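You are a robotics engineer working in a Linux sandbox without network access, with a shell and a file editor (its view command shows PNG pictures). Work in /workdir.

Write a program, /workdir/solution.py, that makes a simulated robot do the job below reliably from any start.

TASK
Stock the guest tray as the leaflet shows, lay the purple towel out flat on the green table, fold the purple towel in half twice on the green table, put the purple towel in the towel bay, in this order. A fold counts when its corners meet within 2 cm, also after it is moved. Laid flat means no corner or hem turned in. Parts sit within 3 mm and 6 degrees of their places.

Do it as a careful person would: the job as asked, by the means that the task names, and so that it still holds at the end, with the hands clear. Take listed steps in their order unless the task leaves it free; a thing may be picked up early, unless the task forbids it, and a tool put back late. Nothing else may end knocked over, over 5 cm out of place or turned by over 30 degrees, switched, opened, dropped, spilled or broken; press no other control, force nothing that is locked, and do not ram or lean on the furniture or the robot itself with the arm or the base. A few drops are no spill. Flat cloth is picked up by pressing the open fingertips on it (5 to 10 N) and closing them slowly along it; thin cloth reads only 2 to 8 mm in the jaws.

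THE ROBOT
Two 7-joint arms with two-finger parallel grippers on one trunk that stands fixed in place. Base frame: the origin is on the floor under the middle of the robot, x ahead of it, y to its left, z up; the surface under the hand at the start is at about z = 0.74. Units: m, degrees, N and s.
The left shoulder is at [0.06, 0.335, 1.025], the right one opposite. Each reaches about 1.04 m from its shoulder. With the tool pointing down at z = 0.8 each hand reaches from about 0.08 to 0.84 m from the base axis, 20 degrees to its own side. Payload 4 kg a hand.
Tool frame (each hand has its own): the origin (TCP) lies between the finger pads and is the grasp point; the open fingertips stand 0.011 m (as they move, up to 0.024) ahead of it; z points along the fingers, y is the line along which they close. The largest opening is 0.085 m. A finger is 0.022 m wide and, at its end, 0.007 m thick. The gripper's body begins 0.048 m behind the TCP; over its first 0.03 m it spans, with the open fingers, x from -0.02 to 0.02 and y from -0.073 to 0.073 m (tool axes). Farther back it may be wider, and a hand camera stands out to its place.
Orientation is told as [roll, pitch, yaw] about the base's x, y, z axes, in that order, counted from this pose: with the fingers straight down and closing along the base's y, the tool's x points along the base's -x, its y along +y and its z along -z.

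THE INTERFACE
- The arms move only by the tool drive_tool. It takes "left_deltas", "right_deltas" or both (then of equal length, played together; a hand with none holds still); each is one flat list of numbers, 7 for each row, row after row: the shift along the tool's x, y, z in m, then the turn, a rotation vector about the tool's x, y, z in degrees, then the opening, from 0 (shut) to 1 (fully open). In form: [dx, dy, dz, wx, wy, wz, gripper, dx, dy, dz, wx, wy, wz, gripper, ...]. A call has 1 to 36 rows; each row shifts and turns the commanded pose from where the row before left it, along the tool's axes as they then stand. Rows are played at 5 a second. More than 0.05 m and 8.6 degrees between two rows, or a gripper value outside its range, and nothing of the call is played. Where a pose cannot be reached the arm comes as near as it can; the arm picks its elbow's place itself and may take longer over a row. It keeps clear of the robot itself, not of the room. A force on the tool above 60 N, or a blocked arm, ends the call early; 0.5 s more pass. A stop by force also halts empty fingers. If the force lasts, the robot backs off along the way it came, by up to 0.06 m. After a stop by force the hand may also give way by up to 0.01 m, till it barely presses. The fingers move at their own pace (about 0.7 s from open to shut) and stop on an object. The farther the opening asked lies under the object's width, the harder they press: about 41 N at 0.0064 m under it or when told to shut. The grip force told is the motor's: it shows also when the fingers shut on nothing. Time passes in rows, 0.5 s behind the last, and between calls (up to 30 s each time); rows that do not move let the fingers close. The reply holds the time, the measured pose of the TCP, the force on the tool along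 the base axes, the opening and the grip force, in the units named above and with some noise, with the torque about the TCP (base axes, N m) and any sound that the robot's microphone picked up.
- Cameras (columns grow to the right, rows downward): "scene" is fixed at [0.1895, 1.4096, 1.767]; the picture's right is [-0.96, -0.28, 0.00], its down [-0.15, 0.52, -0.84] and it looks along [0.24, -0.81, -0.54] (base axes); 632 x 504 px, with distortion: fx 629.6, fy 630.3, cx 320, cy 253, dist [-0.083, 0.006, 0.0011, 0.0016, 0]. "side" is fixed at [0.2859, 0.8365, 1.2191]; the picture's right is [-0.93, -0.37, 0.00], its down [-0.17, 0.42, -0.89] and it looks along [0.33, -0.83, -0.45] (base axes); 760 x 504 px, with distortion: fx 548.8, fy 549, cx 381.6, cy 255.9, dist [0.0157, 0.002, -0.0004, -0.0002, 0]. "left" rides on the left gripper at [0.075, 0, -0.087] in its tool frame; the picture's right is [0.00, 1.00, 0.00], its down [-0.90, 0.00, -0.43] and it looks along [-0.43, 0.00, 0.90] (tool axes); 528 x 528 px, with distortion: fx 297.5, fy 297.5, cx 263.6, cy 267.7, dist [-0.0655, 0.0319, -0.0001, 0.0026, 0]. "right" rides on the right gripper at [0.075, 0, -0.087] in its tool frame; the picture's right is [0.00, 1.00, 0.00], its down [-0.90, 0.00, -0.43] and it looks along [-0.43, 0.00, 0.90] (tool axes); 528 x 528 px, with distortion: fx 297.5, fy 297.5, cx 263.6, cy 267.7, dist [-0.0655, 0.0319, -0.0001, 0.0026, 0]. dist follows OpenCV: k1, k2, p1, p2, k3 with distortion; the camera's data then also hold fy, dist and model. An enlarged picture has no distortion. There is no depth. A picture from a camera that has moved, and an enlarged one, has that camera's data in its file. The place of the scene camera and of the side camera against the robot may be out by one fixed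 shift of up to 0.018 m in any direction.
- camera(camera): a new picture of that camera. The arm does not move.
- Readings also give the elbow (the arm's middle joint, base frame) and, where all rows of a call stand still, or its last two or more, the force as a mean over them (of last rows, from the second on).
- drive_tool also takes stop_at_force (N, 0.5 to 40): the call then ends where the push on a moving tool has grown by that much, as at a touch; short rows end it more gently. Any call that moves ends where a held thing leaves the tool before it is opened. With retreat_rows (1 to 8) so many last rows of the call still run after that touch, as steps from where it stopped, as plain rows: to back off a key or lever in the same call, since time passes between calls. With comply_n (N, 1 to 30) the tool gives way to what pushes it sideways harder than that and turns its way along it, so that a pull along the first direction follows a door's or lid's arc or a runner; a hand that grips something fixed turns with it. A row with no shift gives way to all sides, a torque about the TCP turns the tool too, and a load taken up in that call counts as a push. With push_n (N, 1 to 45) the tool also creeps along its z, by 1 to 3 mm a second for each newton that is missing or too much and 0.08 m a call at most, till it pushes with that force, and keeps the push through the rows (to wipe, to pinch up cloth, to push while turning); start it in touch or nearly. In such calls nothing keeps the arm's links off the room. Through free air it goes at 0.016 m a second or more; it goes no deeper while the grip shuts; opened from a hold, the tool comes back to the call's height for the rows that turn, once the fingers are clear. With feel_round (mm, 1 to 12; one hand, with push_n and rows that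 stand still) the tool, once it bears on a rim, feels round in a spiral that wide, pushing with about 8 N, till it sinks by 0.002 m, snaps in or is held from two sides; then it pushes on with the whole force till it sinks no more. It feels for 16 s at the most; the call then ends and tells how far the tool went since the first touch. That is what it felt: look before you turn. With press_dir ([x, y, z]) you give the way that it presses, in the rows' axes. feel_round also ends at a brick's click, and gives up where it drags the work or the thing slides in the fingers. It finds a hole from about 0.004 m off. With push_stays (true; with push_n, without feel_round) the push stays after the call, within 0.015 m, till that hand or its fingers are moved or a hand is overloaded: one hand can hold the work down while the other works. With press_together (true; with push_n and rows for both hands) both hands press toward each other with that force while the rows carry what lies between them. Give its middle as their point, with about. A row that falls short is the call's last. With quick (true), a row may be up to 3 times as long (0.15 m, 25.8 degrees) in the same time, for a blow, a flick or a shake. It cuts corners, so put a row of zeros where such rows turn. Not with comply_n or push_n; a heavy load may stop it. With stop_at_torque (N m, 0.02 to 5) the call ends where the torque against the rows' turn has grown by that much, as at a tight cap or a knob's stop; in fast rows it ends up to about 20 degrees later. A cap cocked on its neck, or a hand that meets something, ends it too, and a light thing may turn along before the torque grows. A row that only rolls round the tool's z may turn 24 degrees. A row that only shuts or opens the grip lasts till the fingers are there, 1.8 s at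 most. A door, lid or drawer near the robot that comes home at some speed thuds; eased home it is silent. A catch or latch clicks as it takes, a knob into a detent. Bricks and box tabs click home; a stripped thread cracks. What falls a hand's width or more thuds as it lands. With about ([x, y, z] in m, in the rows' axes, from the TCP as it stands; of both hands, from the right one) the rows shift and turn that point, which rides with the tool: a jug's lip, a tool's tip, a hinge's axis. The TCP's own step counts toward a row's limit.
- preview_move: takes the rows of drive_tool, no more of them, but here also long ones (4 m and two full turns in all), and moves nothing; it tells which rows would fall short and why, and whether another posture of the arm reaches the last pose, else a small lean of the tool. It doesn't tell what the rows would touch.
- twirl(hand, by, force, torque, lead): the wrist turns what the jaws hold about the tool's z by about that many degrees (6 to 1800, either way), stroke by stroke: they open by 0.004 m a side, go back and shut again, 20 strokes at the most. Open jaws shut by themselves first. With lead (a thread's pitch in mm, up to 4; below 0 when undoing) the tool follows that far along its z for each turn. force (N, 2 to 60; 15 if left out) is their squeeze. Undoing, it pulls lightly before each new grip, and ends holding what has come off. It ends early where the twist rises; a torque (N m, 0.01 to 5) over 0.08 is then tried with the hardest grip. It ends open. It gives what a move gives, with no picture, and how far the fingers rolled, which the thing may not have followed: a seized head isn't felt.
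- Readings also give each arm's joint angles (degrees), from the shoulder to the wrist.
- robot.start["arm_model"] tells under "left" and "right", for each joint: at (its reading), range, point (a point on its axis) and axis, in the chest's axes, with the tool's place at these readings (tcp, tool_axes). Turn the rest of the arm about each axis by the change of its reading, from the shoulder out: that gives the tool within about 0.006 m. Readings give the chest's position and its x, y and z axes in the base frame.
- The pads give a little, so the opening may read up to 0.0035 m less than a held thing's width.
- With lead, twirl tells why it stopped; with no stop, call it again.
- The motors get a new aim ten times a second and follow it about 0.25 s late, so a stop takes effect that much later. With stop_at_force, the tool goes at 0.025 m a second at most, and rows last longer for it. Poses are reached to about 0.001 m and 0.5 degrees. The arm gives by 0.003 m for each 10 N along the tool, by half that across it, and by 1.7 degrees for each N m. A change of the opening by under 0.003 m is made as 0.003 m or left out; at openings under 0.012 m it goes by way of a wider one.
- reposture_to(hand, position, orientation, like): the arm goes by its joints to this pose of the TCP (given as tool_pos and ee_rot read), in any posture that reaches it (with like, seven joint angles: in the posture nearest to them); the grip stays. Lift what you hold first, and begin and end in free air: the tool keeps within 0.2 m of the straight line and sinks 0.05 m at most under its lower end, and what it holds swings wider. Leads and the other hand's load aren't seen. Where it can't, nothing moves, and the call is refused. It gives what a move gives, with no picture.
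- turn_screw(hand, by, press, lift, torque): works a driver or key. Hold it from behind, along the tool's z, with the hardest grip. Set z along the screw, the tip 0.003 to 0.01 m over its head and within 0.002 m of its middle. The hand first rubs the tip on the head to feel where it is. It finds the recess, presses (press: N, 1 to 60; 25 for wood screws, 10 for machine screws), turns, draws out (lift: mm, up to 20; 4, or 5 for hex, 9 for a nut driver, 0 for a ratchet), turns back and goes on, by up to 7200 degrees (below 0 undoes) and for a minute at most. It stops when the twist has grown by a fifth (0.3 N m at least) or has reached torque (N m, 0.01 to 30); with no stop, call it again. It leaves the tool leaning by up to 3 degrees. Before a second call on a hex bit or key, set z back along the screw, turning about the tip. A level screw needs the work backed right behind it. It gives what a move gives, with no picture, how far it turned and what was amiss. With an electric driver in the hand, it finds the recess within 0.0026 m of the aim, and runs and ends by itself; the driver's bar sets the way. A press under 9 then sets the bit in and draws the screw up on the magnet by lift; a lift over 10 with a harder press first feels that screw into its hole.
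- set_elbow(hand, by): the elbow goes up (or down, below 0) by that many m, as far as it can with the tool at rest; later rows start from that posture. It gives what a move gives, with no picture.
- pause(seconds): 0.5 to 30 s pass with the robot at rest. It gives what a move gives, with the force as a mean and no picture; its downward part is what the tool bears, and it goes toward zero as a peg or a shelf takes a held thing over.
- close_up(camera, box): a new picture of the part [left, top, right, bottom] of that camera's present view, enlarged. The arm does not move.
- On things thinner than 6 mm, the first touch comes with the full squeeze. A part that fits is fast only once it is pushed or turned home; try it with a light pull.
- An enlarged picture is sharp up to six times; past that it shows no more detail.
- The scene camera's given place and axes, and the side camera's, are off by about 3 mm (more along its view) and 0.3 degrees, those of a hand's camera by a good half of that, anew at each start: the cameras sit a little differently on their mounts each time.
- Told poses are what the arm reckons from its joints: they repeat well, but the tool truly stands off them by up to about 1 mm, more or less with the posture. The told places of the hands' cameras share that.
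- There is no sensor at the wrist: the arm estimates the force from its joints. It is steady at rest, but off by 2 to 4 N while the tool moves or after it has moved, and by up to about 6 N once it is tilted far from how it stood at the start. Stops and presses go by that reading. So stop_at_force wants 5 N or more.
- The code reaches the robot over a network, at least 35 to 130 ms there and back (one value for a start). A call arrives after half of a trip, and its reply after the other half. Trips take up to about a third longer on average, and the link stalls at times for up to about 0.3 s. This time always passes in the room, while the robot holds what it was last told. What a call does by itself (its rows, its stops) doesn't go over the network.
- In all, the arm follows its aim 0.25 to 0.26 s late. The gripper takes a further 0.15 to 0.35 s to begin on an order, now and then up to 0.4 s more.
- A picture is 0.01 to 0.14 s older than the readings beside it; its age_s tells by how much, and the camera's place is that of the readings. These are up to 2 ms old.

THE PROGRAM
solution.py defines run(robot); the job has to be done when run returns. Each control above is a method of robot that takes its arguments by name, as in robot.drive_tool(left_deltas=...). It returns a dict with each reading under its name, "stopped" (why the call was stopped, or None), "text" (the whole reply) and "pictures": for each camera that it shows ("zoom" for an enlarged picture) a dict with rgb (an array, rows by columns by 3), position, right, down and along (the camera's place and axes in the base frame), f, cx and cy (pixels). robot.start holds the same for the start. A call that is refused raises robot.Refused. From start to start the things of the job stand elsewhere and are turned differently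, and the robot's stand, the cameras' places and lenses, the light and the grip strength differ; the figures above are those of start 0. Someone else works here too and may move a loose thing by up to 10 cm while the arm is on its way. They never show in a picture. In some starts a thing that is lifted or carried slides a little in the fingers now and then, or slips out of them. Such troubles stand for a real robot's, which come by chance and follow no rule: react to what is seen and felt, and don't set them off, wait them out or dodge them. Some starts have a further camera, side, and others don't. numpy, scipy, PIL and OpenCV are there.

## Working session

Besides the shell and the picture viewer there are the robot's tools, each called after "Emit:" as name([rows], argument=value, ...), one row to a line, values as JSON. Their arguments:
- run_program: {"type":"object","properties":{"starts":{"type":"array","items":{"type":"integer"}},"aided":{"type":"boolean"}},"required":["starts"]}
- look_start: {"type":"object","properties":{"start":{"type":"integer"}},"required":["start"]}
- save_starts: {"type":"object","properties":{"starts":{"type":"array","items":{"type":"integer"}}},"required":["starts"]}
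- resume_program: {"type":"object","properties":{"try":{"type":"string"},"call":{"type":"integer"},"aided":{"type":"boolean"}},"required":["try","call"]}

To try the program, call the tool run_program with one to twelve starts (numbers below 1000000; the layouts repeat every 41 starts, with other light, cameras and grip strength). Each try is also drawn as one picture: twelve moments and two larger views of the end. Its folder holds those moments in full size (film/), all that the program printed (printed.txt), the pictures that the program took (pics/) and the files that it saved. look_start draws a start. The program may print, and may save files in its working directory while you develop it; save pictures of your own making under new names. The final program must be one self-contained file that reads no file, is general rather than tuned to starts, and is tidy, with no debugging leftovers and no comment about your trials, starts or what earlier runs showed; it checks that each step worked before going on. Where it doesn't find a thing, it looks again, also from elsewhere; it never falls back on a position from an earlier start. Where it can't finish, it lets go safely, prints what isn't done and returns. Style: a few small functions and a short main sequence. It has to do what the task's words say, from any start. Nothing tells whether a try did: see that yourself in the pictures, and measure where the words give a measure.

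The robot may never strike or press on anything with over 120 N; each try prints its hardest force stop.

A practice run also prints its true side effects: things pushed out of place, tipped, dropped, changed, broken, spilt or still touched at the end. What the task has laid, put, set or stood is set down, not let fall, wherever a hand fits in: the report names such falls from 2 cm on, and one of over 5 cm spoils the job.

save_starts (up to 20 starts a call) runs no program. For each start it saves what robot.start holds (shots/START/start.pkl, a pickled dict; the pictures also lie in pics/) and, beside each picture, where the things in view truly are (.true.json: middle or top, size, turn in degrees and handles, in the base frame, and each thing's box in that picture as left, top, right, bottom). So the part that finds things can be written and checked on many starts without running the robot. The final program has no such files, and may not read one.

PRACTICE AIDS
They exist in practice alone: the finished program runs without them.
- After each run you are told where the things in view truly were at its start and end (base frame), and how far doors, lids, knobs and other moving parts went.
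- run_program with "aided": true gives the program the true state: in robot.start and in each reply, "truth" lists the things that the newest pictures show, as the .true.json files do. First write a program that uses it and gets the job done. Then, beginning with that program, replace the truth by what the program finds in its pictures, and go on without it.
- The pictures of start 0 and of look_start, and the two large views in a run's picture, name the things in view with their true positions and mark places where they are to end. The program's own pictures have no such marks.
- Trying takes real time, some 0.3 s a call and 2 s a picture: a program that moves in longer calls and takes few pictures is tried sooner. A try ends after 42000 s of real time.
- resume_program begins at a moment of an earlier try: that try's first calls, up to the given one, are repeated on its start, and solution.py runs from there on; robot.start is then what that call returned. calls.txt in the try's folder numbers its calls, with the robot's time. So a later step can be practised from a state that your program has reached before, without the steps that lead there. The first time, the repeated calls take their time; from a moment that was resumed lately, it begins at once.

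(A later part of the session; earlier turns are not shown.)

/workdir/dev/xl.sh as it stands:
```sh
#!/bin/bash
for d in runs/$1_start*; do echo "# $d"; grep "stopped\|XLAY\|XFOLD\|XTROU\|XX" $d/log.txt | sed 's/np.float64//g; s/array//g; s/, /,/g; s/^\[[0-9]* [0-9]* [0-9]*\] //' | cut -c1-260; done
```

View /workdir/view/a.png

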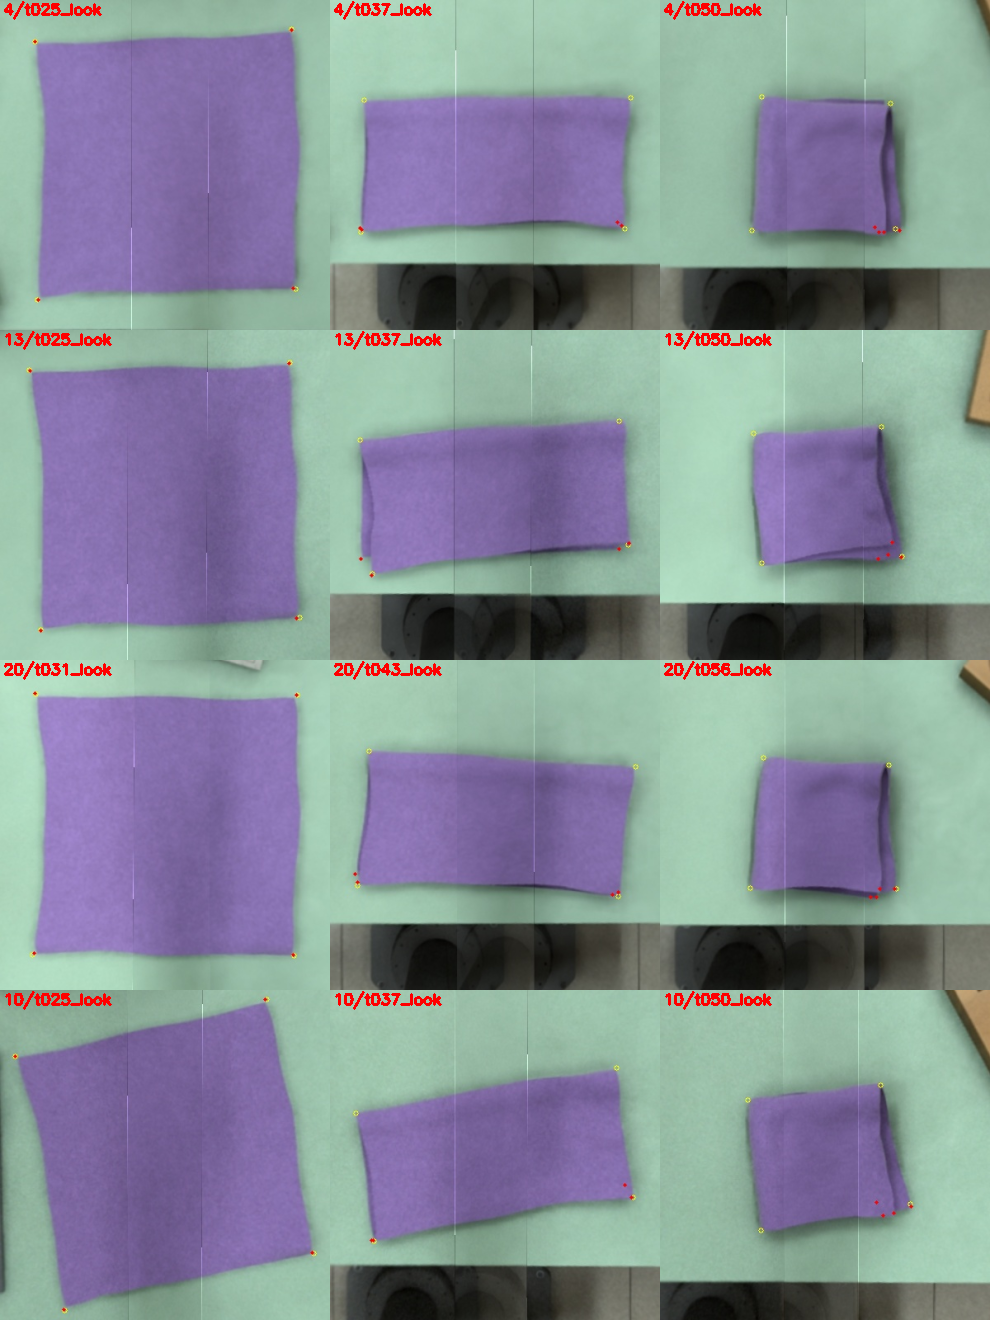

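```bash
cd /workdir && for s in 4 5 8 20 10 13; do echo "# $s"; grep "pinched" runs/023_start$s/log.txt | sed 's/np.float64//g; s/array//g; s/, \[[-0-9., ]*\])/)/g; s/, /,/g; s/^\[[0-9]* [0-9]* [0-9]*\] TOWEL pinched//' | cut -c1-260; done; cat src/b_motion.py
```

```text
# 4
 [('left',0.0053,[-3.8,0.4,8.0],([0.5444,0.0518,0.7668]),(0.0432)),('right',0.0039,[-2.4,1.9,8.5],([ 0.5195,-0.159 , 0.7671]),(0.0448))]
 [('left',0.0044,[-1.2,0.0,7.6],([0.6233,0.0938,0.7675]),(0.0445)),('right',0.008,[3.6,1.6,5.9],([ 0.6389,-0.1823, 0.7679]),(0.0413))]
 [('left',0.0076,[-1.6,1.3,7.1],([0.4335,0.0672,0.77  ]),(0.0464))]
# 5
 [('left',0.0044,[-2.4,0.2,7.3],([0.5109,0.0287,0.7672]),(0.0429)),('right',0.006,[-0.6,-0.4,8.0],([ 0.503 ,-0.1844, 0.7669]),(0.0426))]
 [('left',0.0044,[1.0,0.2,6.7],([0.6217,0.0809,0.7676]),(0.0437)),('right',0.004,[4.3,0.6,7.0],([ 0.6357,-0.1925, 0.7679]),(0.0438))]
 [('left',0.0092,[0.0,-1.8,12.6],([0.4378,0.0526,0.7709]),(0.0505))]
# 8
 [('left',0.0075,[-2.5,0.2,7.7],([0.5352,0.0827,0.7676]),(0.0424)),('right',0.0064,[-2.7,-0.7,7.0],([ 0.531 ,-0.1278, 0.7673]),(0.0431))]
 [('left',0.0068,[1.2,-1.3,6.6],([0.6356,0.1018,0.769 ]),(0.0423)),('right',0.0068,[3.8,-0.6,6.8],([ 0.6347,-0.1798, 0.7675]),(0.0432))]
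 [('left',0.0085,[-0.7,3.7,7.3],([0.4439,0.0702,0.7706]),(0.0465))]
# 20
 [('left',0.0055,[-5.2,1.4,7.2],([0.4929,0.0458,0.7676]),(0.0418)),('right',0.0065,[-2.4,-1.1,5.9],([ 0.4538,-0.1629, 0.7679]),(0.0429))]
 [('left',0.0067,[-4.3,0.3,7.2],([0.4127,0.0756,0.7673]),(0.0458)),('right',0.0073,[-2.8,0.6,7.5],([ 0.4074,-0.195 , 0.769 ]),(0.045))]
 [('left',0.0092,[0.7,-0.4,7.0],([0.6367,0.0737,0.7674]),(0.045)),('right',0.0073,[2.4,0.6,8.2],([ 0.6383,-0.209 , 0.7702]),(0.042))]
 [('left',0.0088,[-2.2,4.0,8.0],([0.4384,0.0404,0.7689]),(0.0472))]
# 10
 [('left',0.004,[-3.9,-1.0,8.1],([ 0.5755,-0.0069, 0.7673]),(0.0426)),('right',0.0068,[-5.4,-0.5,7.9],([ 0.5677,-0.2194, 0.7666]),(0.0431))]
 [('left',0.0044,[1.3,0.5,6.9],([0.6594,0.0244,0.7678]),(0.0445)),('right',0.0044,[0.5,1.2,8.4],([ 0.7214,-0.2466, 0.7665]),(0.0436))]
 [('right',0.0084,[-1.5,3.7,6.4],([ 0.479 ,-0.036 , 0.7702]),(0.0454))]
# 13
 [('left',0.0033,[-1.6,-0.5,7.7],([0.5001,0.0951,0.7682]),(0.0448)),('right',0.0048,[-1.4,0.7,7.0],([ 0.5206,-0.1155, 0.7672]),(0.0427))]
 [('left',0.0044,[2.7,0.1,7.6],([0.6293,0.1225,0.7677]),(0.0437)),('right',0.0048,[0.9,0.6,7.5],([ 0.6378,-0.1584, 0.7706]),(0.044))]
 [('left',0.0085,[0.3,3.3,6.8],([0.4251,0.0799,0.7709]),(0.0471))]

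# ---------------------------------------------------------------- moving the arms

UPPER_ARM, FOREARM, WRIST_TO_TOOL = 0.421, 0.314, 0.3095


def tip_ahead(width):
    """How far the fingertips stand ahead of the tool point at this opening."""
    return 0.024 - 0.013 * (width / JAWS) ** 2


class Hand:
    """One arm: the pose that it was last sent to, and the rows that wait to be played."""

    def __init__(self, arms, name, side):
        self.arms, self.name, self.side = arms, name, side
        self.shoulder = np.array([0.06, 0.335 * side, 1.025])
        self.opening = min(self.reading('width'), JAWS)
        self.load = self.held = None  # the part in the jaws, and its pose in the tool's frame
        self.resume()

    def reading(self, what):
        return self.arms.latest[f'{self.name}_{what}']

    def measured(self):
        rotation = Rotation.from_euler('xyz', self.reading('ee_rot'), degrees=True).as_matrix()
        return pose(self.reading('tool_pos'), rotation @ DOWN)

    def resume(self):
        """Carry on from where the arm really is."""
        self.rows, self.aim = [], self.measured()
        self.yaw = self.unwound(self.aim, self.reading('joint angles')[6])

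    def wrist_and_elbow(self, tool):
        """Where they are from the shoulder at this pose, with the elbow up."""
        arm = tool[:3, 3] - WRIST_TO_TOOL * tool[:3, 2] - self.shoulder
        along = min((arm @ arm + UPPER_ARM ** 2 - FOREARM ** 2) / (2 * np.linalg.norm(arm)), UPPER_ARM)
        return arm, unit(arm) * along + unit(Z - unit(arm) * unit(arm)[2]) * np.sqrt(UPPER_ARM ** 2 - along ** 2)

    def posture(self, tool):
        """Bearing, span, wrist bend, forearm roll and wrist winding at this pose, with the elbow up."""
        arm, elbow = self.wrist_and_elbow(tool)
        hinge = np.cross(tool[:3, 2], arm - elbow) @ tool[:3, :3]
        winding = nearest_turn(self.side * (90 - heading(hinge)), 15)
        roll = angle_between(tool[:3, :3] @ hinge, np.cross(arm, Z))
        return heading(arm), np.linalg.norm(arm), angle_between(arm - elbow, tool[:3, 2]), roll, winding

    def unwound(self, tool, winding=15):
        """The yaw of a pose, counted so that the wrist is wound about this much there."""
        bearing, *_, exact = self.posture(tool)
        return nearest_turn(yaw_and_lean(tool)[0], bearing + 180 - self.side * nearest_turn(exact, winding))

    def reaches(self, tool):
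        _, span, bend, roll, winding = self.posture(tool)
        return 0.275 < span < 0.72 and 18 < bend < 110 and roll < 85 and -158 < winding < 188

    def path(self, start, yaw, goal, stride, rows=1):
        """Evenly spaced poses from start (at this unwound yaw) to goal, and the yaw at the end."""
        end = self.unwound(goal)
        if abs(nearest_turn(end, yaw) - yaw) < 5:
            end = nearest_turn(end, yaw)
        lean, last_lean = yaw_and_lean(start)[1], yaw_and_lean(goal)[1]
        turning = np.hypot(end - yaw, distance(lean, last_lean)) * 1.06
        count = int(max(rows, np.ceil(distance(start[:3, 3], goal[:3, 3]) / stride), np.ceil(turning / 8)))
        return [tool_pose(start[:3, 3] + (goal[:3, 3] - start[:3, 3]) * t, yaw + (end - yaw) * t,
                          lean + (last_lean - lean) * t) for t in np.arange(1, count + 1) / count], end

    def step(self, goal, opening=None):
        """Queue one row."""
        change = inverse(self.aim) @ goal
        self.opening = self.opening if opening is None else float(np.clip(opening, 0, JAWS))
        self.rows.append([*change[:3, 3], *rotvec(change[:3, :3]), self.opening / JAWS])
        self.aim = goal

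    def go(self, goal, opening=None, stride=0.045, rows=1):
        """Queue a straight move."""
        poses, self.yaw = self.path(self.aim, self.yaw, goal, stride, rows)
        for each in poses:
            self.step(each, opening)
        return self

    def shift(self, by, opening=None, stride=0.045):
        return self.go(moved(self.aim, by), opening, stride)

    def grip(self, opening):
        self.step(self.aim, opening)
        self.play()

    def reposture(self, tool):
        """Go to a pose by the joints, ending with the elbow up."""
        bearing, _, bend, _, winding = self.posture(tool)
        angles = Rotation.from_matrix(tool[:3, :3] @ DOWN).as_euler('xyz', degrees=True)
        self.arms.call('reposture_to', hand=self.name, position=tool[:3, 3].tolist(), orientation=angles.tolist(),
                       like=[-float(bearing), 20, 0, 80, 0, float(bend), float(winding)])
        self.resume()

    def play(self, **options):
        return self.arms.play(**options)

    def arrive(self):
        """Run the queued rows, and raise the elbow again if it has sunk on the way."""
        self.play()
        sunk = self.shoulder[2] + self.wrist_and_elbow(self.aim)[1][2] - self.reading('elbow')[2]
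        if sunk > 0.035:
            note('elbow', self.name, round(sunk, 3), self.reading('joint angles'))  #dev
            with suppress(Trouble):
                self.arms.call('set_elbow', hand=self.name, by=float(sunk))
            self.resume()
            note('   ->', self.reading('joint angles'))  #dev


class Arms:
    """Plays the queued rows of both hands together and keeps the newest readings."""

    def __init__(self, robot):
        self.robot, self.latest = robot, robot.start
        self.left, self.right = self.hands = Hand(self, 'left', 1), Hand(self, 'right', -1)

    def call(self, control, **arguments):
        try:
            reply = getattr(self.robot, control)(**arguments)
        except self.robot.Refused as refusal:
            for hand in self.hands:
                hand.resume()
            raise Trouble(f'{control} was refused: {refusal}') from refusal
        self.latest = reply if 'left_tool_pos' in reply else self.latest
        return reply

    def play(self, **options):
        """Run the queued rows. With options the tool may feel its way; tells why it stopped."""
        movers = [hand for hand in self.hands if hand.rows]
        stopped = None
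        while not stopped and any(hand.rows for hand in movers):
            count = min(36, max(len(hand.rows) for hand in movers))
            deltas = {}
            for hand in movers:
                rows = (hand.rows + [[0] * 6 + [hand.opening / JAWS]] * count)[:count]
                deltas[f'{hand.name}_deltas'] = [float(value) for row in rows for value in row]
                hand.rows = hand.rows[count:]
            stopped = self.call('drive_tool', **deltas, **options)['stopped']
        for hand in movers:
            error = inverse(hand.aim) @ hand.measured()
            if not options and (np.linalg.norm(error[:3, 3]) > 0.012 or np.linalg.norm(rotvec(error[:3, :3])) > 5):
                stopped = stopped or f'the {hand.name} hand fell short'
            hand.resume()
        if stopped and 'force on the tool changed' not in stopped and 'feel_round' not in options: note('stopped:', stopped, [l for l in self.latest['text'].split('\n') if 'reach' in l])  #dev
        if stopped and not options:
            raise Trouble(stopped)
        return stopped
```

```bash
cd /workdir && cat src/a_geometry.py src/c_shapes.py src/e_scene.py
```

```text
"""Stock the guest tray, then flatten, fold and stow the towel.

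The left hand fetches each part to a free spot of the table, and the right hand seats it in the
tray. Everything is located by fitting shape models to the pictures of the hand cameras.
Units are metres, degrees and newtons; poses are 4 x 4 matrices in the base frame.
"""
import copy
import itertools
from contextlib import suppress
from dataclasses import dataclass, replace
from functools import cached_property, lru_cache

import cv2
import numpy as np
from scipy import ndimage
from scipy.spatial.transform import Rotation

X, Y, Z = np.eye(3)
TABLE = 0.74
JAWS = 0.085
DOWN = np.diag([-1.0, 1.0, -1.0])


class Trouble(Exception):
    """A step did not work out; the scene has to be looked at again."""


# ---------------------------------------------------------------- geometry

def unit(v):
    return v / np.maximum(np.linalg.norm(v, axis=-1, keepdims=True), 1e-12)


def flat(v):
    return np.asarray(v, float) * (1, 1, 0)


def distance(a, b):
    return float(np.linalg.norm(np.asarray(a) - b))


def heading(v):
    return np.degrees(np.arctan2(v[1], v[0]))


def nearest_turn(angle, to):
    """The same direction as this angle, within half a turn of another."""
    return to + (angle - to + 180) % 360 - 180


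def angle_between(a, b):
    return np.degrees(np.arccos(np.clip(unit(a) @ unit(b), -1, 1)))


def turn(axis, degrees=1.0):
    return Rotation.from_rotvec(np.asarray(axis, float) * degrees, degrees=True).as_matrix()


def rotvec(rotation):
    return Rotation.from_matrix(rotation).as_rotvec(degrees=True)


def pose(position=(0, 0, 0), rotation=np.eye(3)):
    result = np.eye(4)
    result[:3, :3], result[:3, 3] = rotation, position
    return result


def place(frame, points):
    return np.asarray(points) @ frame[:3, :3].T + frame[:3, 3]


def moved(frame, shift):
    return pose(shift) @ frame


def inverse(frame):
    return np.linalg.inv(frame)


def swing(start, end):
    """The shortest rotation, as a vector in degrees, that takes one direction to another."""
    return unit(np.cross(start, end)) * angle_between(start, end)


def tool_pose(position, yaw, lean=(0, 0, 0)):
    return pose(position, turn(lean) @ turn(Z, yaw) @ DOWN)


def yaw_and_lean(tool):
    lean = swing(-Z, tool[:3, 2])
    return heading(turn(lean).T @ tool[:3, :3] @ -X), lean


# ---------------------------------------------------------------- shapes (sizes given in mm)

def loop(length, width, corner, height, at=(0, 0)):
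    """The outline of a level rectangle with rounded corners."""
    points = []
    for quarter, (sx, sy) in enumerate([(1, 1), (-1, 1), (-1, -1), (1, -1)]):
        for angle in np.radians(90 * quarter + np.linspace(0, 90, 2 + int(min(corner, 10)))):
            points.append([at[0] + sx * (length / 2 - corner) + corner * np.cos(angle),
                           at[1] + sy * (width / 2 - corner) + corner * np.sin(angle), height])
    return np.array(points) / 1000


def ring(diameter, height, at=(0, 0)):
    return loop(diameter, diameter, diameter / 2, height, at)


def prism(length, width, corner, bottom, top, at=(0, 0)):
    return np.vstack([loop(length, width, corner, bottom, at), loop(length, width, corner, top, at)])


def lathed(*profile):
    return np.vstack([ring(diameter, height) for diameter, height in profile])


@dataclass(eq=False)
class Shape:
    """Convex solids, rims that are darker inside, and a colour range (hue, saturation, value)."""
    solids: list
    rims: list
    colour: tuple
    symmetry: int  # the turn after which it looks the same; 0 if round
    blocks: list = None  # what the hand must avoid, if not the solids

    @cached_property
    def points(self):
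        return np.vstack(self.solids)

    @cached_property
    def size(self):
        return np.ptp(self.points, axis=0)

    @cached_property
    def middle(self):
        return Z * (self.points[:, 2].min() + self.size[2] / 2)

    def bare(self, above=0):
        """The same shape in any colour, and only as much of it as stands above a height."""
        return replace(self, solids=[np.maximum(solid, (-1, -1, above)) for solid in self.solids], colour=ANY_COLOUR)


ANY_COLOUR = ((0, 360), (0, 1), (0, 9))


def bottle(colour):
    return Shape([lathed((28, 0), (30, 1), (30, 65), (20, 71.5)), lathed((20, 71.5), (20, 86))], [], colour, 0)


CUP = Shape([lathed((55, 0), (56, 1), (56, 74.3), (54.6, 75))], [ring(50, 75)], ((125, 175), (0.18, 0.6), (0.08, 0.62)), 0)
LID = Shape([lathed((46, 0), (48, 6)), lathed((58, 6), (58, 9), (16, 13)), lathed((15, 13), (15, 26), (13, 28))], [],
            ((110, 190), (0.02, 0.32), (0.5, 1.5)), 0)
BOX = Shape([np.vstack([prism(24, 18, 1, 0.7, 159.3), prism(22.6, 16.6, 0.5, 0, 160)]), prism(23.4, 17.4, 0.5, 159.6, 159.7)], [],
            ((37, 85), (0.14, 0.52), (0.23, 1.3)), 180)
DISH = Shape([prism(74, 50, 6, 0, 18)], [loop(68, 44, 3, 18)], ((0, 360), (0, 0.15), (0.55, 1.5)), 180)
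SOAP = Shape([np.vstack([prism(62, 38, 5, 3, 21), prism(56, 32, 2, 0, 24)])], [], ((38, 75), (0.42, 1), (0.45, 1.5)), 180)
BLUE_BOTTLE = bottle(((178, 225), (0.25, 1), (0.25, 1.3)))
PINK_BOTTLE = bottle(((320, 375), (0.14, 0.8), (0.25, 1.3)))
LEAFLET = Shape([np.vstack([loop(420, 193, 0, 0), loop(420, 2, 0, 265, (0, 70))])], [], ((0, 360), (0, 0.16), (0.5, 1.5)), 360,
                [prism(420, 193 - 0.63 * low, 0, low, low + 26.5, (0, 0.315 * low)) for low in np.arange(10) * 26.5])
PADS = Shape([prism(21.8, 37.5, 4.9, 42.6, 49.05)[:, [0, 2, 1]] * (1, side, 1) + (0.0004, 0, -0.008) for side in (1, -1)],
             [], ANY_COLOUR, 360)

TRAY_TOP = 26
CUP_HOLE, DISH_RECESS, BAY = (-62, 135), (-58, 66), (0, -70)
BOX_SLOTS, BOTTLE_HOLES = [(12, 142), (72, 142)], [(14, 66), (76, 66)]
TRAY = Shape([prism(210, 350, 0.5, 0, TRAY_TOP)],
             [ring(57.6, TRAY_TOP, CUP_HOLE), loop(75.6, 51.6, 0, TRAY_TOP, DISH_RECESS), loop(198, 198, 0, TRAY_TOP, BAY)]
             + [loop(25.6, 19.6, 0, TRAY_TOP, at) for at in BOX_SLOTS]
             + [ring(31.5, TRAY_TOP, at) for at in BOTTLE_HOLES], ((15, 44), (0.33, 0.85), (0.15, 1.1)), 360,
             [prism(210, 350, 0, 0, 5)] + [prism(*size, 0, 0, TRAY_TOP, at) for size, at in [
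                 ((210, 146), (0, 102)), ((210, 6), (0, -172)), ((6, 350), (102, 0)), ((6, 350), (-102, 0))]])
BOARD = Shape([prism(200, 300, 0, 0, 7)], [], ((0, 360), (0, 0.3), (0.14, 0.52)), 180)
HOLDER = Shape([prism(36, 30, 0, 0, 20)], [], None, 180)
TOWEL_COLOUR = ((235, 300), (0.12, 1), (0.08, 1.2))
TABLE_COLOUR = ((120, 168), (0.12, 0.32), (0.45, 1.05))


def hand_blocks(width):
    """Boxes (low corner, high corner) in the tool frame that hold the gripper at this opening."""
    inner, tip = width * 500, tip_ahead(width) * 1000
    finger = [((-8, inner, tip - 8), (8, inner + 7, tip)),
              ((-11, inner, tip - 38), (11, inner + 7, tip - 3)),
              ((-8, inner, tip - 38), (8, inner + 13, tip - 8)),
              ((-18, max(inner - 1, 0), tip - 60), (18, inner + 31, tip - 38)),
              ((-20, 0, -100), (20, 64 + inner / 4.5, -48))]
    mirrored = [((a[0], -b[1], a[2]), (b[0], -a[1], b[2])) for a, b in finger]
    behind = [((-55, -38, -125), (38, 38, -80)), ((38, -24, -122), (102, 24, -82)),
              ((-47, -47, -300), (47, 47, -125)), ((47, -45, -170), (82, 45, -138))]
    return np.array(finger + mirrored + behind) / 1000


# ---------------------------------------------------------------- the scene

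@dataclass(eq=False)
class Thing:
    name: str
    shape: Shape
    frame: np.ndarray = None  # where it was last seen
    lost: bool = True

    @property
    def middle(self):
        return place(self.frame, self.shape.middle)

    def covers(self, points):
        """Whether points lie within its footprint."""
        return self.frame is not None and (abs(place(inverse(self.frame), points)) < self.shape.size / 2)[..., :2].all(-1)


@dataclass(eq=False)
class Part(Thing):
    seat: tuple = None  # where it belongs, in the tray's frame (mm)
    rim: float = TRAY_TOP  # the height at which it enters its seat (mm)
    pinch: float = 0  # how high above its foot the fingertips end (mm)
    width: float = None  # what the jaws close on, if it is round (mm)
    seated: bool = False

    @property
    def depth(self):
        """How far it goes into its seat."""
        return (self.rim - self.seat[2]) / 1000


def parts_in_order():
    """The leaflet's steps."""
    return [Part('cup', CUP, seat=(*CUP_HOLE, 14), pinch=52, width=56),
            Part('lid', LID, seat=(*CUP_HOLE, 83), rim=89, pinch=15.5, width=15),
            *[Part('toothbrush box', BOX, seat=(*slot, 5), pinch=126) for slot in BOX_SLOTS],
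            Part('soap dish', DISH, seat=(*DISH_RECESS, 21), pinch=9),
            Part('soap', SOAP, seat=(*DISH_RECESS, 24), rim=39, pinch=16),
            Part('shampoo', BLUE_BOTTLE, seat=(*BOTTLE_HOLES[0], 5), pinch=50, width=30),
            Part('body wash', PINK_BOTTLE, seat=(*BOTTLE_HOLES[1], 5), pinch=50, width=30)]


LOOKOUTS = [((0.41, 0.14), (0.41, -0.2)), ((0.61, 0.28), (0.63, -0.36)), ((0.45, 0.38), (0.48, -0.52))]
LEVEL = (20, 20, 1, 0.2, 0.2, 5)
LOOSE = (10, 10, 4, 8, 8, 15)
TIPPED = [turn(Y, 90), turn(X, 90), turn(X, 180)]


class Scene:
    """What the hand cameras have shown of the table and the things on it."""

    def __init__(self, arms):
        self.arms = arms
        self.tray, self.board, self.leaflet = Thing('tray', TRAY), Thing('board', BOARD), Thing('leaflet', LEAFLET)
        self.parts = parts_in_order()
        self.holders = []
        self.mounts, self.balances = {}, {}
        self.table = self.bare = self.towel = None

    def shoot(self, hand):
        picture = self.arms.call('camera', camera=hand.name)['pictures'][hand.name]
        hand.resume()
        return picture, hand.aim, min(hand.reading('width'), JAWS)

    def look(self, hand):
        return View(*self.shoot(hand), self.mounts[hand], self.balances[hand])

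    def lookout(self, hand, spot, height=1.1):
        """A pose from which the hand's camera looks out over the table."""
        point = np.array([*spot, height])
        return tool_pose(point, heading(point - hand.shoulder) + 30 * hand.side)

    def settle_in(self):
        """Take a known posture, calibrate both cameras and find everything."""
        shots = {hand: [] for hand in self.arms.hands}
        for hand, spot in zip(self.arms.hands, LOOKOUTS[0]):
            hand.reposture(self.lookout(hand, spot))
        for spots in LOOKOUTS[:3]:
            for hand, spot in zip(self.arms.hands, spots):
                hand.go(self.lookout(hand, spot), JAWS)
            self.arms.play()
            for hand in self.arms.hands:
                shots[hand].append(self.shoot(hand))
        self.survey_from(shots)

    def survey_from(self, shots):
        for hand, taken in shots.items():
            self.mounts[hand] = camera_mount(taken)
            table = np.median([View(*shot, self.mounts[hand]).table_colour() for shot in taken], axis=0)
            self.balances[hand] = np.array([0.6, 0.75, 0.66]) / table
        self.survey([View(*shot, self.mounts[hand], self.balances[hand]) for hand in shots for shot in shots[hand]])
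        boxes = [part for part in self.parts if part.shape is BOX and not part.lost]
        self.holders = [Thing('holder', HOLDER, box.frame) for box in boxes]

    def survey(self, views):
        self.map_table(views)
        for thing in (self.tray, self.board):
            self.update(thing, views)
        if self.leaflet.lost:
            self.find_leaflet(views)
        for part in self.parts:
            if part.seated:
                part.frame = pose(self.seat(part)[:3, 3], part.frame[:3, :3])
            else:
                self.update(part, views)

    def seat(self, part):
        return self.tray.frame @ pose(np.array(part.seat) / 1000)

    def map_table(self, views):
        """Renew, where these views show it, the maps of the table top, its bare parts and the towel."""
        seen = np.any([view.sees(GRID) for view in views], axis=0)
        green = overhead(views, [view.coloured(TABLE_COLOUR) for view in views], GRID) > 0.3
        purple = overhead(views, [view.coloured(TOWEL_COLOUR) for view in views], GRID + 0.01 * Z) > 0.4
        if self.table is None:
            self.table = np.zeros(seen.shape, np.uint8)
            cv2.fillConvexPoly(self.table, cv2.convexHull(cv2.findNonZero(np.uint8(largest(green)))), 1)
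            self.bare = self.towel = np.zeros_like(seen)
        self.bare = np.where(seen, green, self.bare) & (self.table > 0)
        self.towel = largest(np.where(seen, purple, self.towel) & (self.table > 0))

    def find_leaflet(self, views):
        """Its foot is the longest edge of a large white patch that faces the robot."""
        white = overhead(views, [view.coloured(LEAFLET.colour) for view in views], GRID) > 0.5
        patch = largest(ndimage.binary_closing(white & (self.table > 0) & (GRID[..., 0] > 0.55), iterations=2))
        if patch.sum() * CELL ** 2 > 0.01:
            corners = polygon(patch)
            sides = [(a, b) for a, b in zip(corners, np.roll(corners, -1, axis=0)) if abs(heading(b - a) + 90) < 40]
            for a, b in sorted(sides, key=lambda side: distance(*side))[-1:]:
                guess = pose((a + b) / 2, turn(Z, heading(b - a))) @ pose(Y * LEAFLET.size[1] / 2)
                self.leaflet.frame, self.leaflet.lost = match(LEAFLET, [guess], views, 0.04, LEVEL)[1], False

    def others(self, part):
        """The middles of the parts that this one must not be taken for."""
        return [other.middle for other in self.parts
                if other is not part and not other.lost and {other.shape.size[0], part.shape.size[0]} != STACKED]

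    def sightings(self, thing, views):
        """Matches for a thing: first where it was, then anywhere on the table in any attitude."""
        shape = thing.shape
        if not isinstance(thing, Part):
            if thing.frame is not None:
                yield match(shape, [thing.frame], views, 0.01, LEVEL)
            yield from search(shape, views, self.table, np.eye(3), TABLE, LEVEL, 3)
            return
        shun, zone = self.others(thing), ndimage.binary_dilation(self.table, iterations=6)
        if thing.frame is not None:
            yield match(shape, [thing.frame], views, 0.012, LOOSE, shun)
        yield from search(shape, views, zone, np.eye(3), TABLE + 0.005, LOOSE, 14 if shape is LID else 6, shun)
        for tip in TIPPED:
            yield from ((0.9 * score, frame) for score, frame in search(shape, views, zone, tip, TABLE + 0.005, LOOSE, 3, shun))

    def update(self, thing, views):
        """Find a thing in these views. One that is out of their sight stays as it was known."""
        if thing.frame is not None and not thing.lost:
            points = place(thing.frame, thing.shape.points)
            if max(view.sees(points).mean() for view in views) < 0.7:
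                return
        score, frame = best_of(self.sightings(thing, views))
        note('update', thing.name, round(score, 2), frame is not None and show(frame))  #dev
        thing.lost = score < LIKELY
        thing.frame = thing.frame if thing.lost else frame
        return score


def largest(mask):
    labels, count = ndimage.label(ndimage.binary_opening(mask))
    return labels == 1 + np.argmax(np.bincount(labels.ravel(), minlength=2)[1:])


def polygon(mask, tolerance=0.008):
    """The corners of the convex outline of a patch of the table's grid, counterclockwise."""
    hull = cv2.convexHull(np.float32(GRID[mask][:, :2]))
    return np.insert(np.float64(cv2.approxPolyDP(hull, tolerance, True)[:, 0]), 2, TABLE, axis=1)


STACKED = {DISH.size[0], SOAP.size[0]}
```

```bash
cd /workdir && cat src/d_vision.py
```

```text
# ---------------------------------------------------------------- pictures

CAMERA_MOUNT = np.array([0.075, 0, -0.087])
FAINT_EDGE = 0.005
SURE, LIKELY = 0.6, 0.42  # match scores
CELL = 0.004
GRID = np.array([[(x, y, TABLE) for y in np.arange(-0.92, 0.8, CELL)] for x in np.arange(0.16, 1.08, CELL)])


class View:
    """An undistorted picture from a hand camera, with a mask of where the gripper is not."""

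    def __init__(self, picture, tool, width, mount, balance=1):
        lens = np.array([[picture['f'], 0, picture['cx']], [0, picture.get('fy', picture['f']), picture['cy']], [0, 0, 1]])
        self.rgb = cv2.undistort(np.float32(picture['rgb'][..., :3] / 255 * balance), lens, np.array(picture.get('dist', [0.0] * 5)))
        self.position = place(tool, mount)
        self.matrix = lens @ np.array([picture['right'], picture['down'], picture['along']])
        self.free = np.ones(self.rgb.shape[:2], np.uint8)
        for block in hand_blocks(width)[:10]:
            corners = np.array(list(itertools.product(*block.T)))
            self.fill(self.free, place(tool, corners), 0)
        self.free = cv2.erode(self.free, np.ones((5, 5), np.uint8), borderValue=0)

    def depth(self, points):
        return (points - self.position) @ self.matrix[2]

    def project(self, points):
        scaled = (points - self.position) @ self.matrix.T
        return scaled[..., :2] / np.maximum(scaled[..., 2:], 0.004)

    def pixels_per_metre(self, point):
        return np.linalg.norm(np.cross(self.matrix[0], self.matrix[2])) / max(self.depth(point), 0.05)

    def on_level(self, pixels, height):
        """Where the rays through these pixels meet a level plane."""
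        rays = np.insert(np.asarray(pixels, float), 2, 1, axis=-1) @ np.linalg.inv(self.matrix).T
        return self.position + rays * (height - self.position[2]) / np.minimum(rays[..., 2:], -1e-3)

    def fill(self, image, points, value):
        cv2.fillConvexPoly(image, cv2.convexHull(np.int32(np.round(self.project(points)))), value)

    def sees(self, points):
        return sample(self.free, self.project(points), cv2.INTER_NEAREST) > 0

    def without(self, things):
        """The same view with the outlines of these things masked out."""
        view = copy.copy(self)
        view.free = self.free.copy()
        for thing in things:
            for solid in thing.shape.solids:
                grown = solid + 0.002 * unit(solid - solid.mean(0))
                self.fill(view.free, place(thing.frame, grown), 0)
        view.edges = self.edges * view.free
        return view

    def table_colour(self):
        pixels = np.argwhere(self.free[::6, ::6])[:, ::-1] * 6
        x, y, _ = self.on_level(pixels, TABLE).T
        colours = self.rgb[pixels[:, 1], pixels[:, 0]][(x > 0.3) & (x < 0.85) & (abs(y) < 0.65)]
        greenness = np.log(colours[:, 1] / (np.maximum(colours[:, 0], colours[:, 2]) + 0.02) + 0.02)
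        return np.median(colours[greenness > np.percentile(greenness, 65)], axis=0)

    def coloured(self, colour):
        """The mask of the pixels within a colour range."""
        (low, high), saturation, value = colour
        hue, s, v = np.moveaxis(self.hsv, -1, 0)
        return np.float32(((hue - low) % 360 <= high - low) & (s >= saturation[0]) & (s <= saturation[1])
                          & (v >= value[0]) & (v <= value[1])) * self.free

    @cached_property
    def hsv(self):
        return cv2.cvtColor(cv2.GaussianBlur(self.rgb, (0, 0), 1.0), cv2.COLOR_RGB2HSV)

    @cached_property
    def tones(self):
        """Brightness and two colour differences; the colours weigh more, as shadows lack them."""
        mix = np.float32([[0.33, 0.34, 0.33], [1.5, -1.5, 0], [0.75, 0.75, -1.5]])
        return cv2.GaussianBlur(np.sqrt(self.rgb + 0.02) @ mix.T, (0, 0), 0.7)

    @cached_property
    def edges(self):
        """How much each pixel looks like an edge, for eight directions of its normal."""
        across, down = (cv2.Sobel(self.tones, cv2.CV_32F, *order, scale=1 / 8) for order in ((1, 0), (0, 1)))
        total = (across ** 2 + down ** 2).sum(-1)
        maps = []
        for angle in np.float32(np.arange(8) * np.pi / 8):
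            power = ((across * np.cos(angle) + down * np.sin(angle)) ** 2).sum(-1)
            maps.append(cv2.GaussianBlur((power / (total + FAINT_EDGE ** 2)) ** 2, (0, 0), 0.8) * self.free)
        return np.array(maps)


def sample(image, pixels, method=cv2.INTER_LINEAR):
    grid = np.float32(pixels).reshape(-1, pixels.shape[-2] if pixels.ndim > 2 else 1, 2)
    return cv2.remap(image, grid, None, method).reshape(pixels.shape[:-1] + image.shape[2:])


def along_loop(view, corners):
    """Evenly spaced points on a closed line, and its outward normals in the picture."""
    corners = np.vstack([corners, corners[:1]])
    pixels = view.project(corners)
    sides = np.diff(pixels, axis=0)
    run = np.concatenate([[0], np.cumsum(np.linalg.norm(sides, axis=1) + 1e-6)])
    count = int(np.clip(run[-1] / 3, 8, 150))
    stations = (np.arange(count) + 0.5) * run[-1] / count
    side = np.searchsorted(run, stations) - 1
    part = ((stations - run[side]) / np.diff(run)[side])[:, None]
    depth = np.maximum(view.depth(corners), 0.004)[:, None]
    part = part * depth[side] / (part * depth[side] + (1 - part) * depth[side + 1])
    sense = np.sign(cv2.contourArea(np.float32(pixels), True))
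    return corners[side] + part * (corners[side + 1] - corners[side]), unit(sides[side, ::-1] * (sense, -sense))


def outline(shape, frame, view):
    """The edges of a shape in a view: points, picture normals and whether each lies on a rim."""
    found, covers = [], []
    for solid in sorted((place(frame, solid) for solid in shape.solids), key=lambda s: distance(s.mean(0), view.position)):
        pixels = np.float32(view.project(solid))
        hull = cv2.convexHull(pixels, returnPoints=False)[:, 0]
        points, normals = along_loop(view, solid[hull])
        shown = np.array([all(cv2.pointPolygonTest(cover, tuple(pixel), True) < -1 for cover in covers)
                          for pixel in view.project(points)])
        found.append((points[shown], normals[shown], np.zeros(shown.sum(), bool)))
        covers.append(pixels[hull])
    if unit(view.position - place(frame, 2 * shape.middle)) @ frame[:3, 2] > 0.15:
        for rim in shape.rims:
            points, normals = along_loop(view, place(frame, rim))
            found.append((points, normals, np.ones(len(points), bool)))
    return [np.concatenate(column) for column in zip(*found)]


def nearest_edges(view, pixels, normals, on_rim, reach):
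    """How far along each normal the picture's edge lies, in pixels, and how clear it is (0 to 1)."""
    steps = np.arange(-reach - 1, reach + 1.1, 0.5)
    lines = pixels[:, None] + normals[:, None] * steps[:, None]
    sideways = normals[:, None, ::-1] * (1, -1)
    profile = sum(sample(view.tones, lines + sideways * side) for side in (-1, 0, 1)) / 3
    slope = profile[:, 2:] - profile[:, :-2]
    strength = np.where(on_rim[:, None], np.maximum(slope[..., 0], 0), np.linalg.norm(slope, axis=-1))
    before, here, after, steps = strength[:, :-2], strength[:, 1:-1], strength[:, 2:], steps[2:-2]
    clarity = here / (here + 3 * FAINT_EDGE) * (here >= before) * (here > after)
    best = np.arange(len(pixels)), np.argmax(clarity * np.exp(-0.5 * (steps / reach) ** 2), axis=1)
    bend = np.minimum(before + after - 2 * here, -1e-9)[best]
    return steps[best[1]] + np.clip(0.25 * (before - after)[best] / bend, -0.25, 0.25), clarity[best] ** 2


def refine(shape, frame, views, slack, axes=np.eye(3)):
    """Fit a shape's edges to the pictures. Slack: how far it may shift (mm) and turn on each axis."""
    scaled = np.kron(np.eye(2), axes) / np.concatenate([np.array(slack[:3]) / 1000, np.radians(slack[3:])])
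    stiffness, change = scaled @ scaled.T, np.zeros(6)
    for reach in (4, 3, 3, 2, 2, 1.5, 1.5):
        middle = place(frame, shape.middle)
        system, pull = stiffness, -stiffness @ change
        for view in views:
            points, normals, on_rim = outline(shape, frame, view)
            pixels = view.project(points)
            offsets, weights = nearest_edges(view, pixels, normals, on_rim, reach)
            weights *= view.sees(points) / (1 + (2.5 * offsets / reach) ** 2) ** 2
            gain = (normals @ view.matrix[:2] - (normals * pixels).sum(1)[:, None] * view.matrix[2]) / view.depth(points)[:, None]
            gain = np.hstack([gain, np.cross(points - middle, gain)])
            system, pull = system + gain.T @ (gain * weights[:, None]), pull + gain.T @ (offsets * weights)
        step = np.linalg.solve(system, pull)
        change += step
        frame = pose(middle + step[:3], turn(np.degrees(step[3:]))) @ pose(-middle) @ frame
    return frame


def likeness(shape, frame, layers, shifts):
    """How well the pictures show the shape's edges and colour (0 to 1), for each shift of it."""
    edge = tint = weight = np.full(len(shifts), 1e-9)
    middle = place(frame, shape.middle)
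    for view, edges, colour in layers:
        if view.depth(middle) < 0.03:
            continue
        points, normals, on_rim = outline(shape, frame, view)
        enough = min(0.6, 100 / len(points))
        stride = 1 + len(points) // 110 if len(shifts) > 1 else 1
        points, normals, on_rim = points[::stride], normals[::stride], on_rim[::stride]
        pixels = np.clip(np.round(view.project(points + shifts[:, None])), 0, np.array(colour.shape[::-1]) - 1)
        columns, rows = np.moveaxis(np.int32(pixels), -1, 0)
        directions = np.int32(np.round(np.arctan2(normals[:, 1], normals[:, 0]) / np.pi * 8)) % 8
        seen = view.free[rows, columns].mean(1)
        trust = seen ** 2 / view.depth(middle)
        edge = edge + trust * edges[directions, rows, columns].mean(1) / np.maximum(seen, enough)
        inner = view.project((points + 0.35 * (middle - points))[::2] + shifts[:, None])
        filled = sample(colour, inner).mean(1) / np.maximum(sample(view.free, inner).mean(1), 0.05)
        tint, weight = tint + trust * np.minimum(filled / 0.6, 1), weight + trust
    return edge * (0.2 + 0.8 * tint / weight) / (weight + 0.03)


def sweep(shape, guesses, views, radius, pitch, shun=()):
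    """Slide each guess over a level grid; (score, pose) for the best place of each, best first."""
    steps = np.arange(-round(radius / pitch), round(radius / pitch) + 1) * pitch
    shifts = np.array([(x, y, 0) for x in steps for y in steps])
    layers = []
    for view in views:
        blur = np.ones((1 + 2 * int(0.6 * pitch * view.pixels_per_metre(guesses[0][:3, 3])),) * 2, np.uint8)
        layers.append((view, np.array([cv2.dilate(edges, blur) for edges in view.edges]), view.coloured(shape.colour)))
    found = []
    for guess in guesses:
        scores = likeness(shape, guess, layers, shifts)
        for other in shun:
            scores[np.linalg.norm(place(guess, shape.middle) + shifts - other, axis=1) < 0.022] = 0
        found.append((scores.max(), moved(guess, shifts[scores.argmax()])))
    return sorted(found, key=lambda entry: -entry[0])


def rocked(shape, frame, turns):
    """The pose turned about the shape's middle by each of these rotation vectors."""
    middle = place(frame, shape.middle)
    return [pose(middle, turn(by)) @ pose(-middle) @ frame for by in turns]


def match(shape, guesses, views, radius, slack, shun=(), axes=np.eye(3)):
    """The score and pose of the best fit within a radius of one of the guesses."""
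    coarse = min(shape.size.max() / 30, radius / 3)
    fine = min(coarse / 2.3, 2.5 / max(view.pixels_per_metre(guesses[0][:3, 3]) for view in views))
    rough = [frame for _, frame in sweep(shape, guesses, views, radius, coarse, shun)[:4]]
    if min(slack[3:5]) > 5:
        rough += rocked(shape, rough[0], [turn(Z, yaw) @ X * tilt for tilt in (8, 16) for yaw in range(0, 360, 45)])
    close = [frame for _, frame in sweep(shape, rough, views, 1.9 * coarse, fine, shun)[:4]]
    fitted = [refine(shape, frame, views, slack, axes) for frame in close]
    return sweep(shape, fitted, views, 0, 1e-4, shun)[0]


def overhead(views, images, points):
    """The mean of some picture-sized images at these points, over the views that show them."""
    total = sum(sample(image, view.project(points)) for view, image in zip(views, images))
    return total / np.maximum(sum(view.sees(points) * 1.0 for view in views), 1)


def candidates(shape, views, height, zone):
    """Points at this height where the shape's colour and edges come together, likeliest first."""
    points, cells = flat(GRID) + Z * height, shape.size.max() / CELL
    evidence = [view.coloured(shape.colour) * cv2.blur(view.edges.max(0), (5, 5)) for view in views]
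    density = ndimage.gaussian_filter(overhead(views, evidence, points) * zone, cells / 3.5)
    peaks = (density == ndimage.maximum_filter(density, int(0.6 * cells))) & (density > 0.08 * density.max())
    return points[peaks][np.argsort(-density[peaks])]


def resting(shape, rotation, point, floor):
    """The pose in which the shape, so turned, lies on a floor with its middle over a point."""
    frame = pose(flat(point), rotation) @ pose(-shape.middle)
    return moved(frame, Z * (floor - place(frame, shape.points)[:, 2].min()))


def best_of(matches):
    """The first match that is beyond doubt, or else the best one."""
    best = 0, None
    for score, frame in matches:
        best = (score, frame) if score > best[0] else best
        if score > SURE:
            break
    return best


def search(shape, views, zone, tip, floor, slack, tries, shun=()):
    """Matches for a shape that rests on a floor within a zone, tipped by a given rotation."""
    size = shape.size.max()
    upright = abs(tip[2, 2]) > 0.99
    yaws = np.arange(0, (shape.symmetry or 1) if upright else 360, 7.5 if size > 0.2 or not upright else 15)
    height = place(resting(shape, tip, Z, floor), shape.middle)[2]
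    for point in candidates(shape, views, height, zone)[:tries]:
        near = [view for view in views if view.sees(point + flat(shape.points)).any()]
        guesses = [resting(shape, turn(Z, yaw) @ tip, point, floor) for yaw in yaws]
        yield match(shape, guesses, near, 0.45 * size, slack, shun) if near else (0, None)


def camera_mount(shots):
    """Where a hand camera really sits on its hand, from how it shows the open fingertips."""
    picture, tool, _ = shots[-1]
    brightest = np.max([shot[0]['rgb'] for shot in shots], axis=0)
    view = View({**picture, 'rgb': np.clip(brightest, 85, 150)}, tool, JAWS, CAMERA_MOUNT)
    view.free[:] = 1
    guesses = [moved(tool, Z * height) for height in np.arange(-0.005, 0.0051, 0.001)]
    fitted = refine(PADS, sweep(PADS, guesses, [view], 0.006, 0.0004)[0][1], [view], (3, 3, 3, 0.05, 0.05, 0.05))
    return CAMERA_MOUNT - place(inverse(tool), fitted[:3, 3])
```

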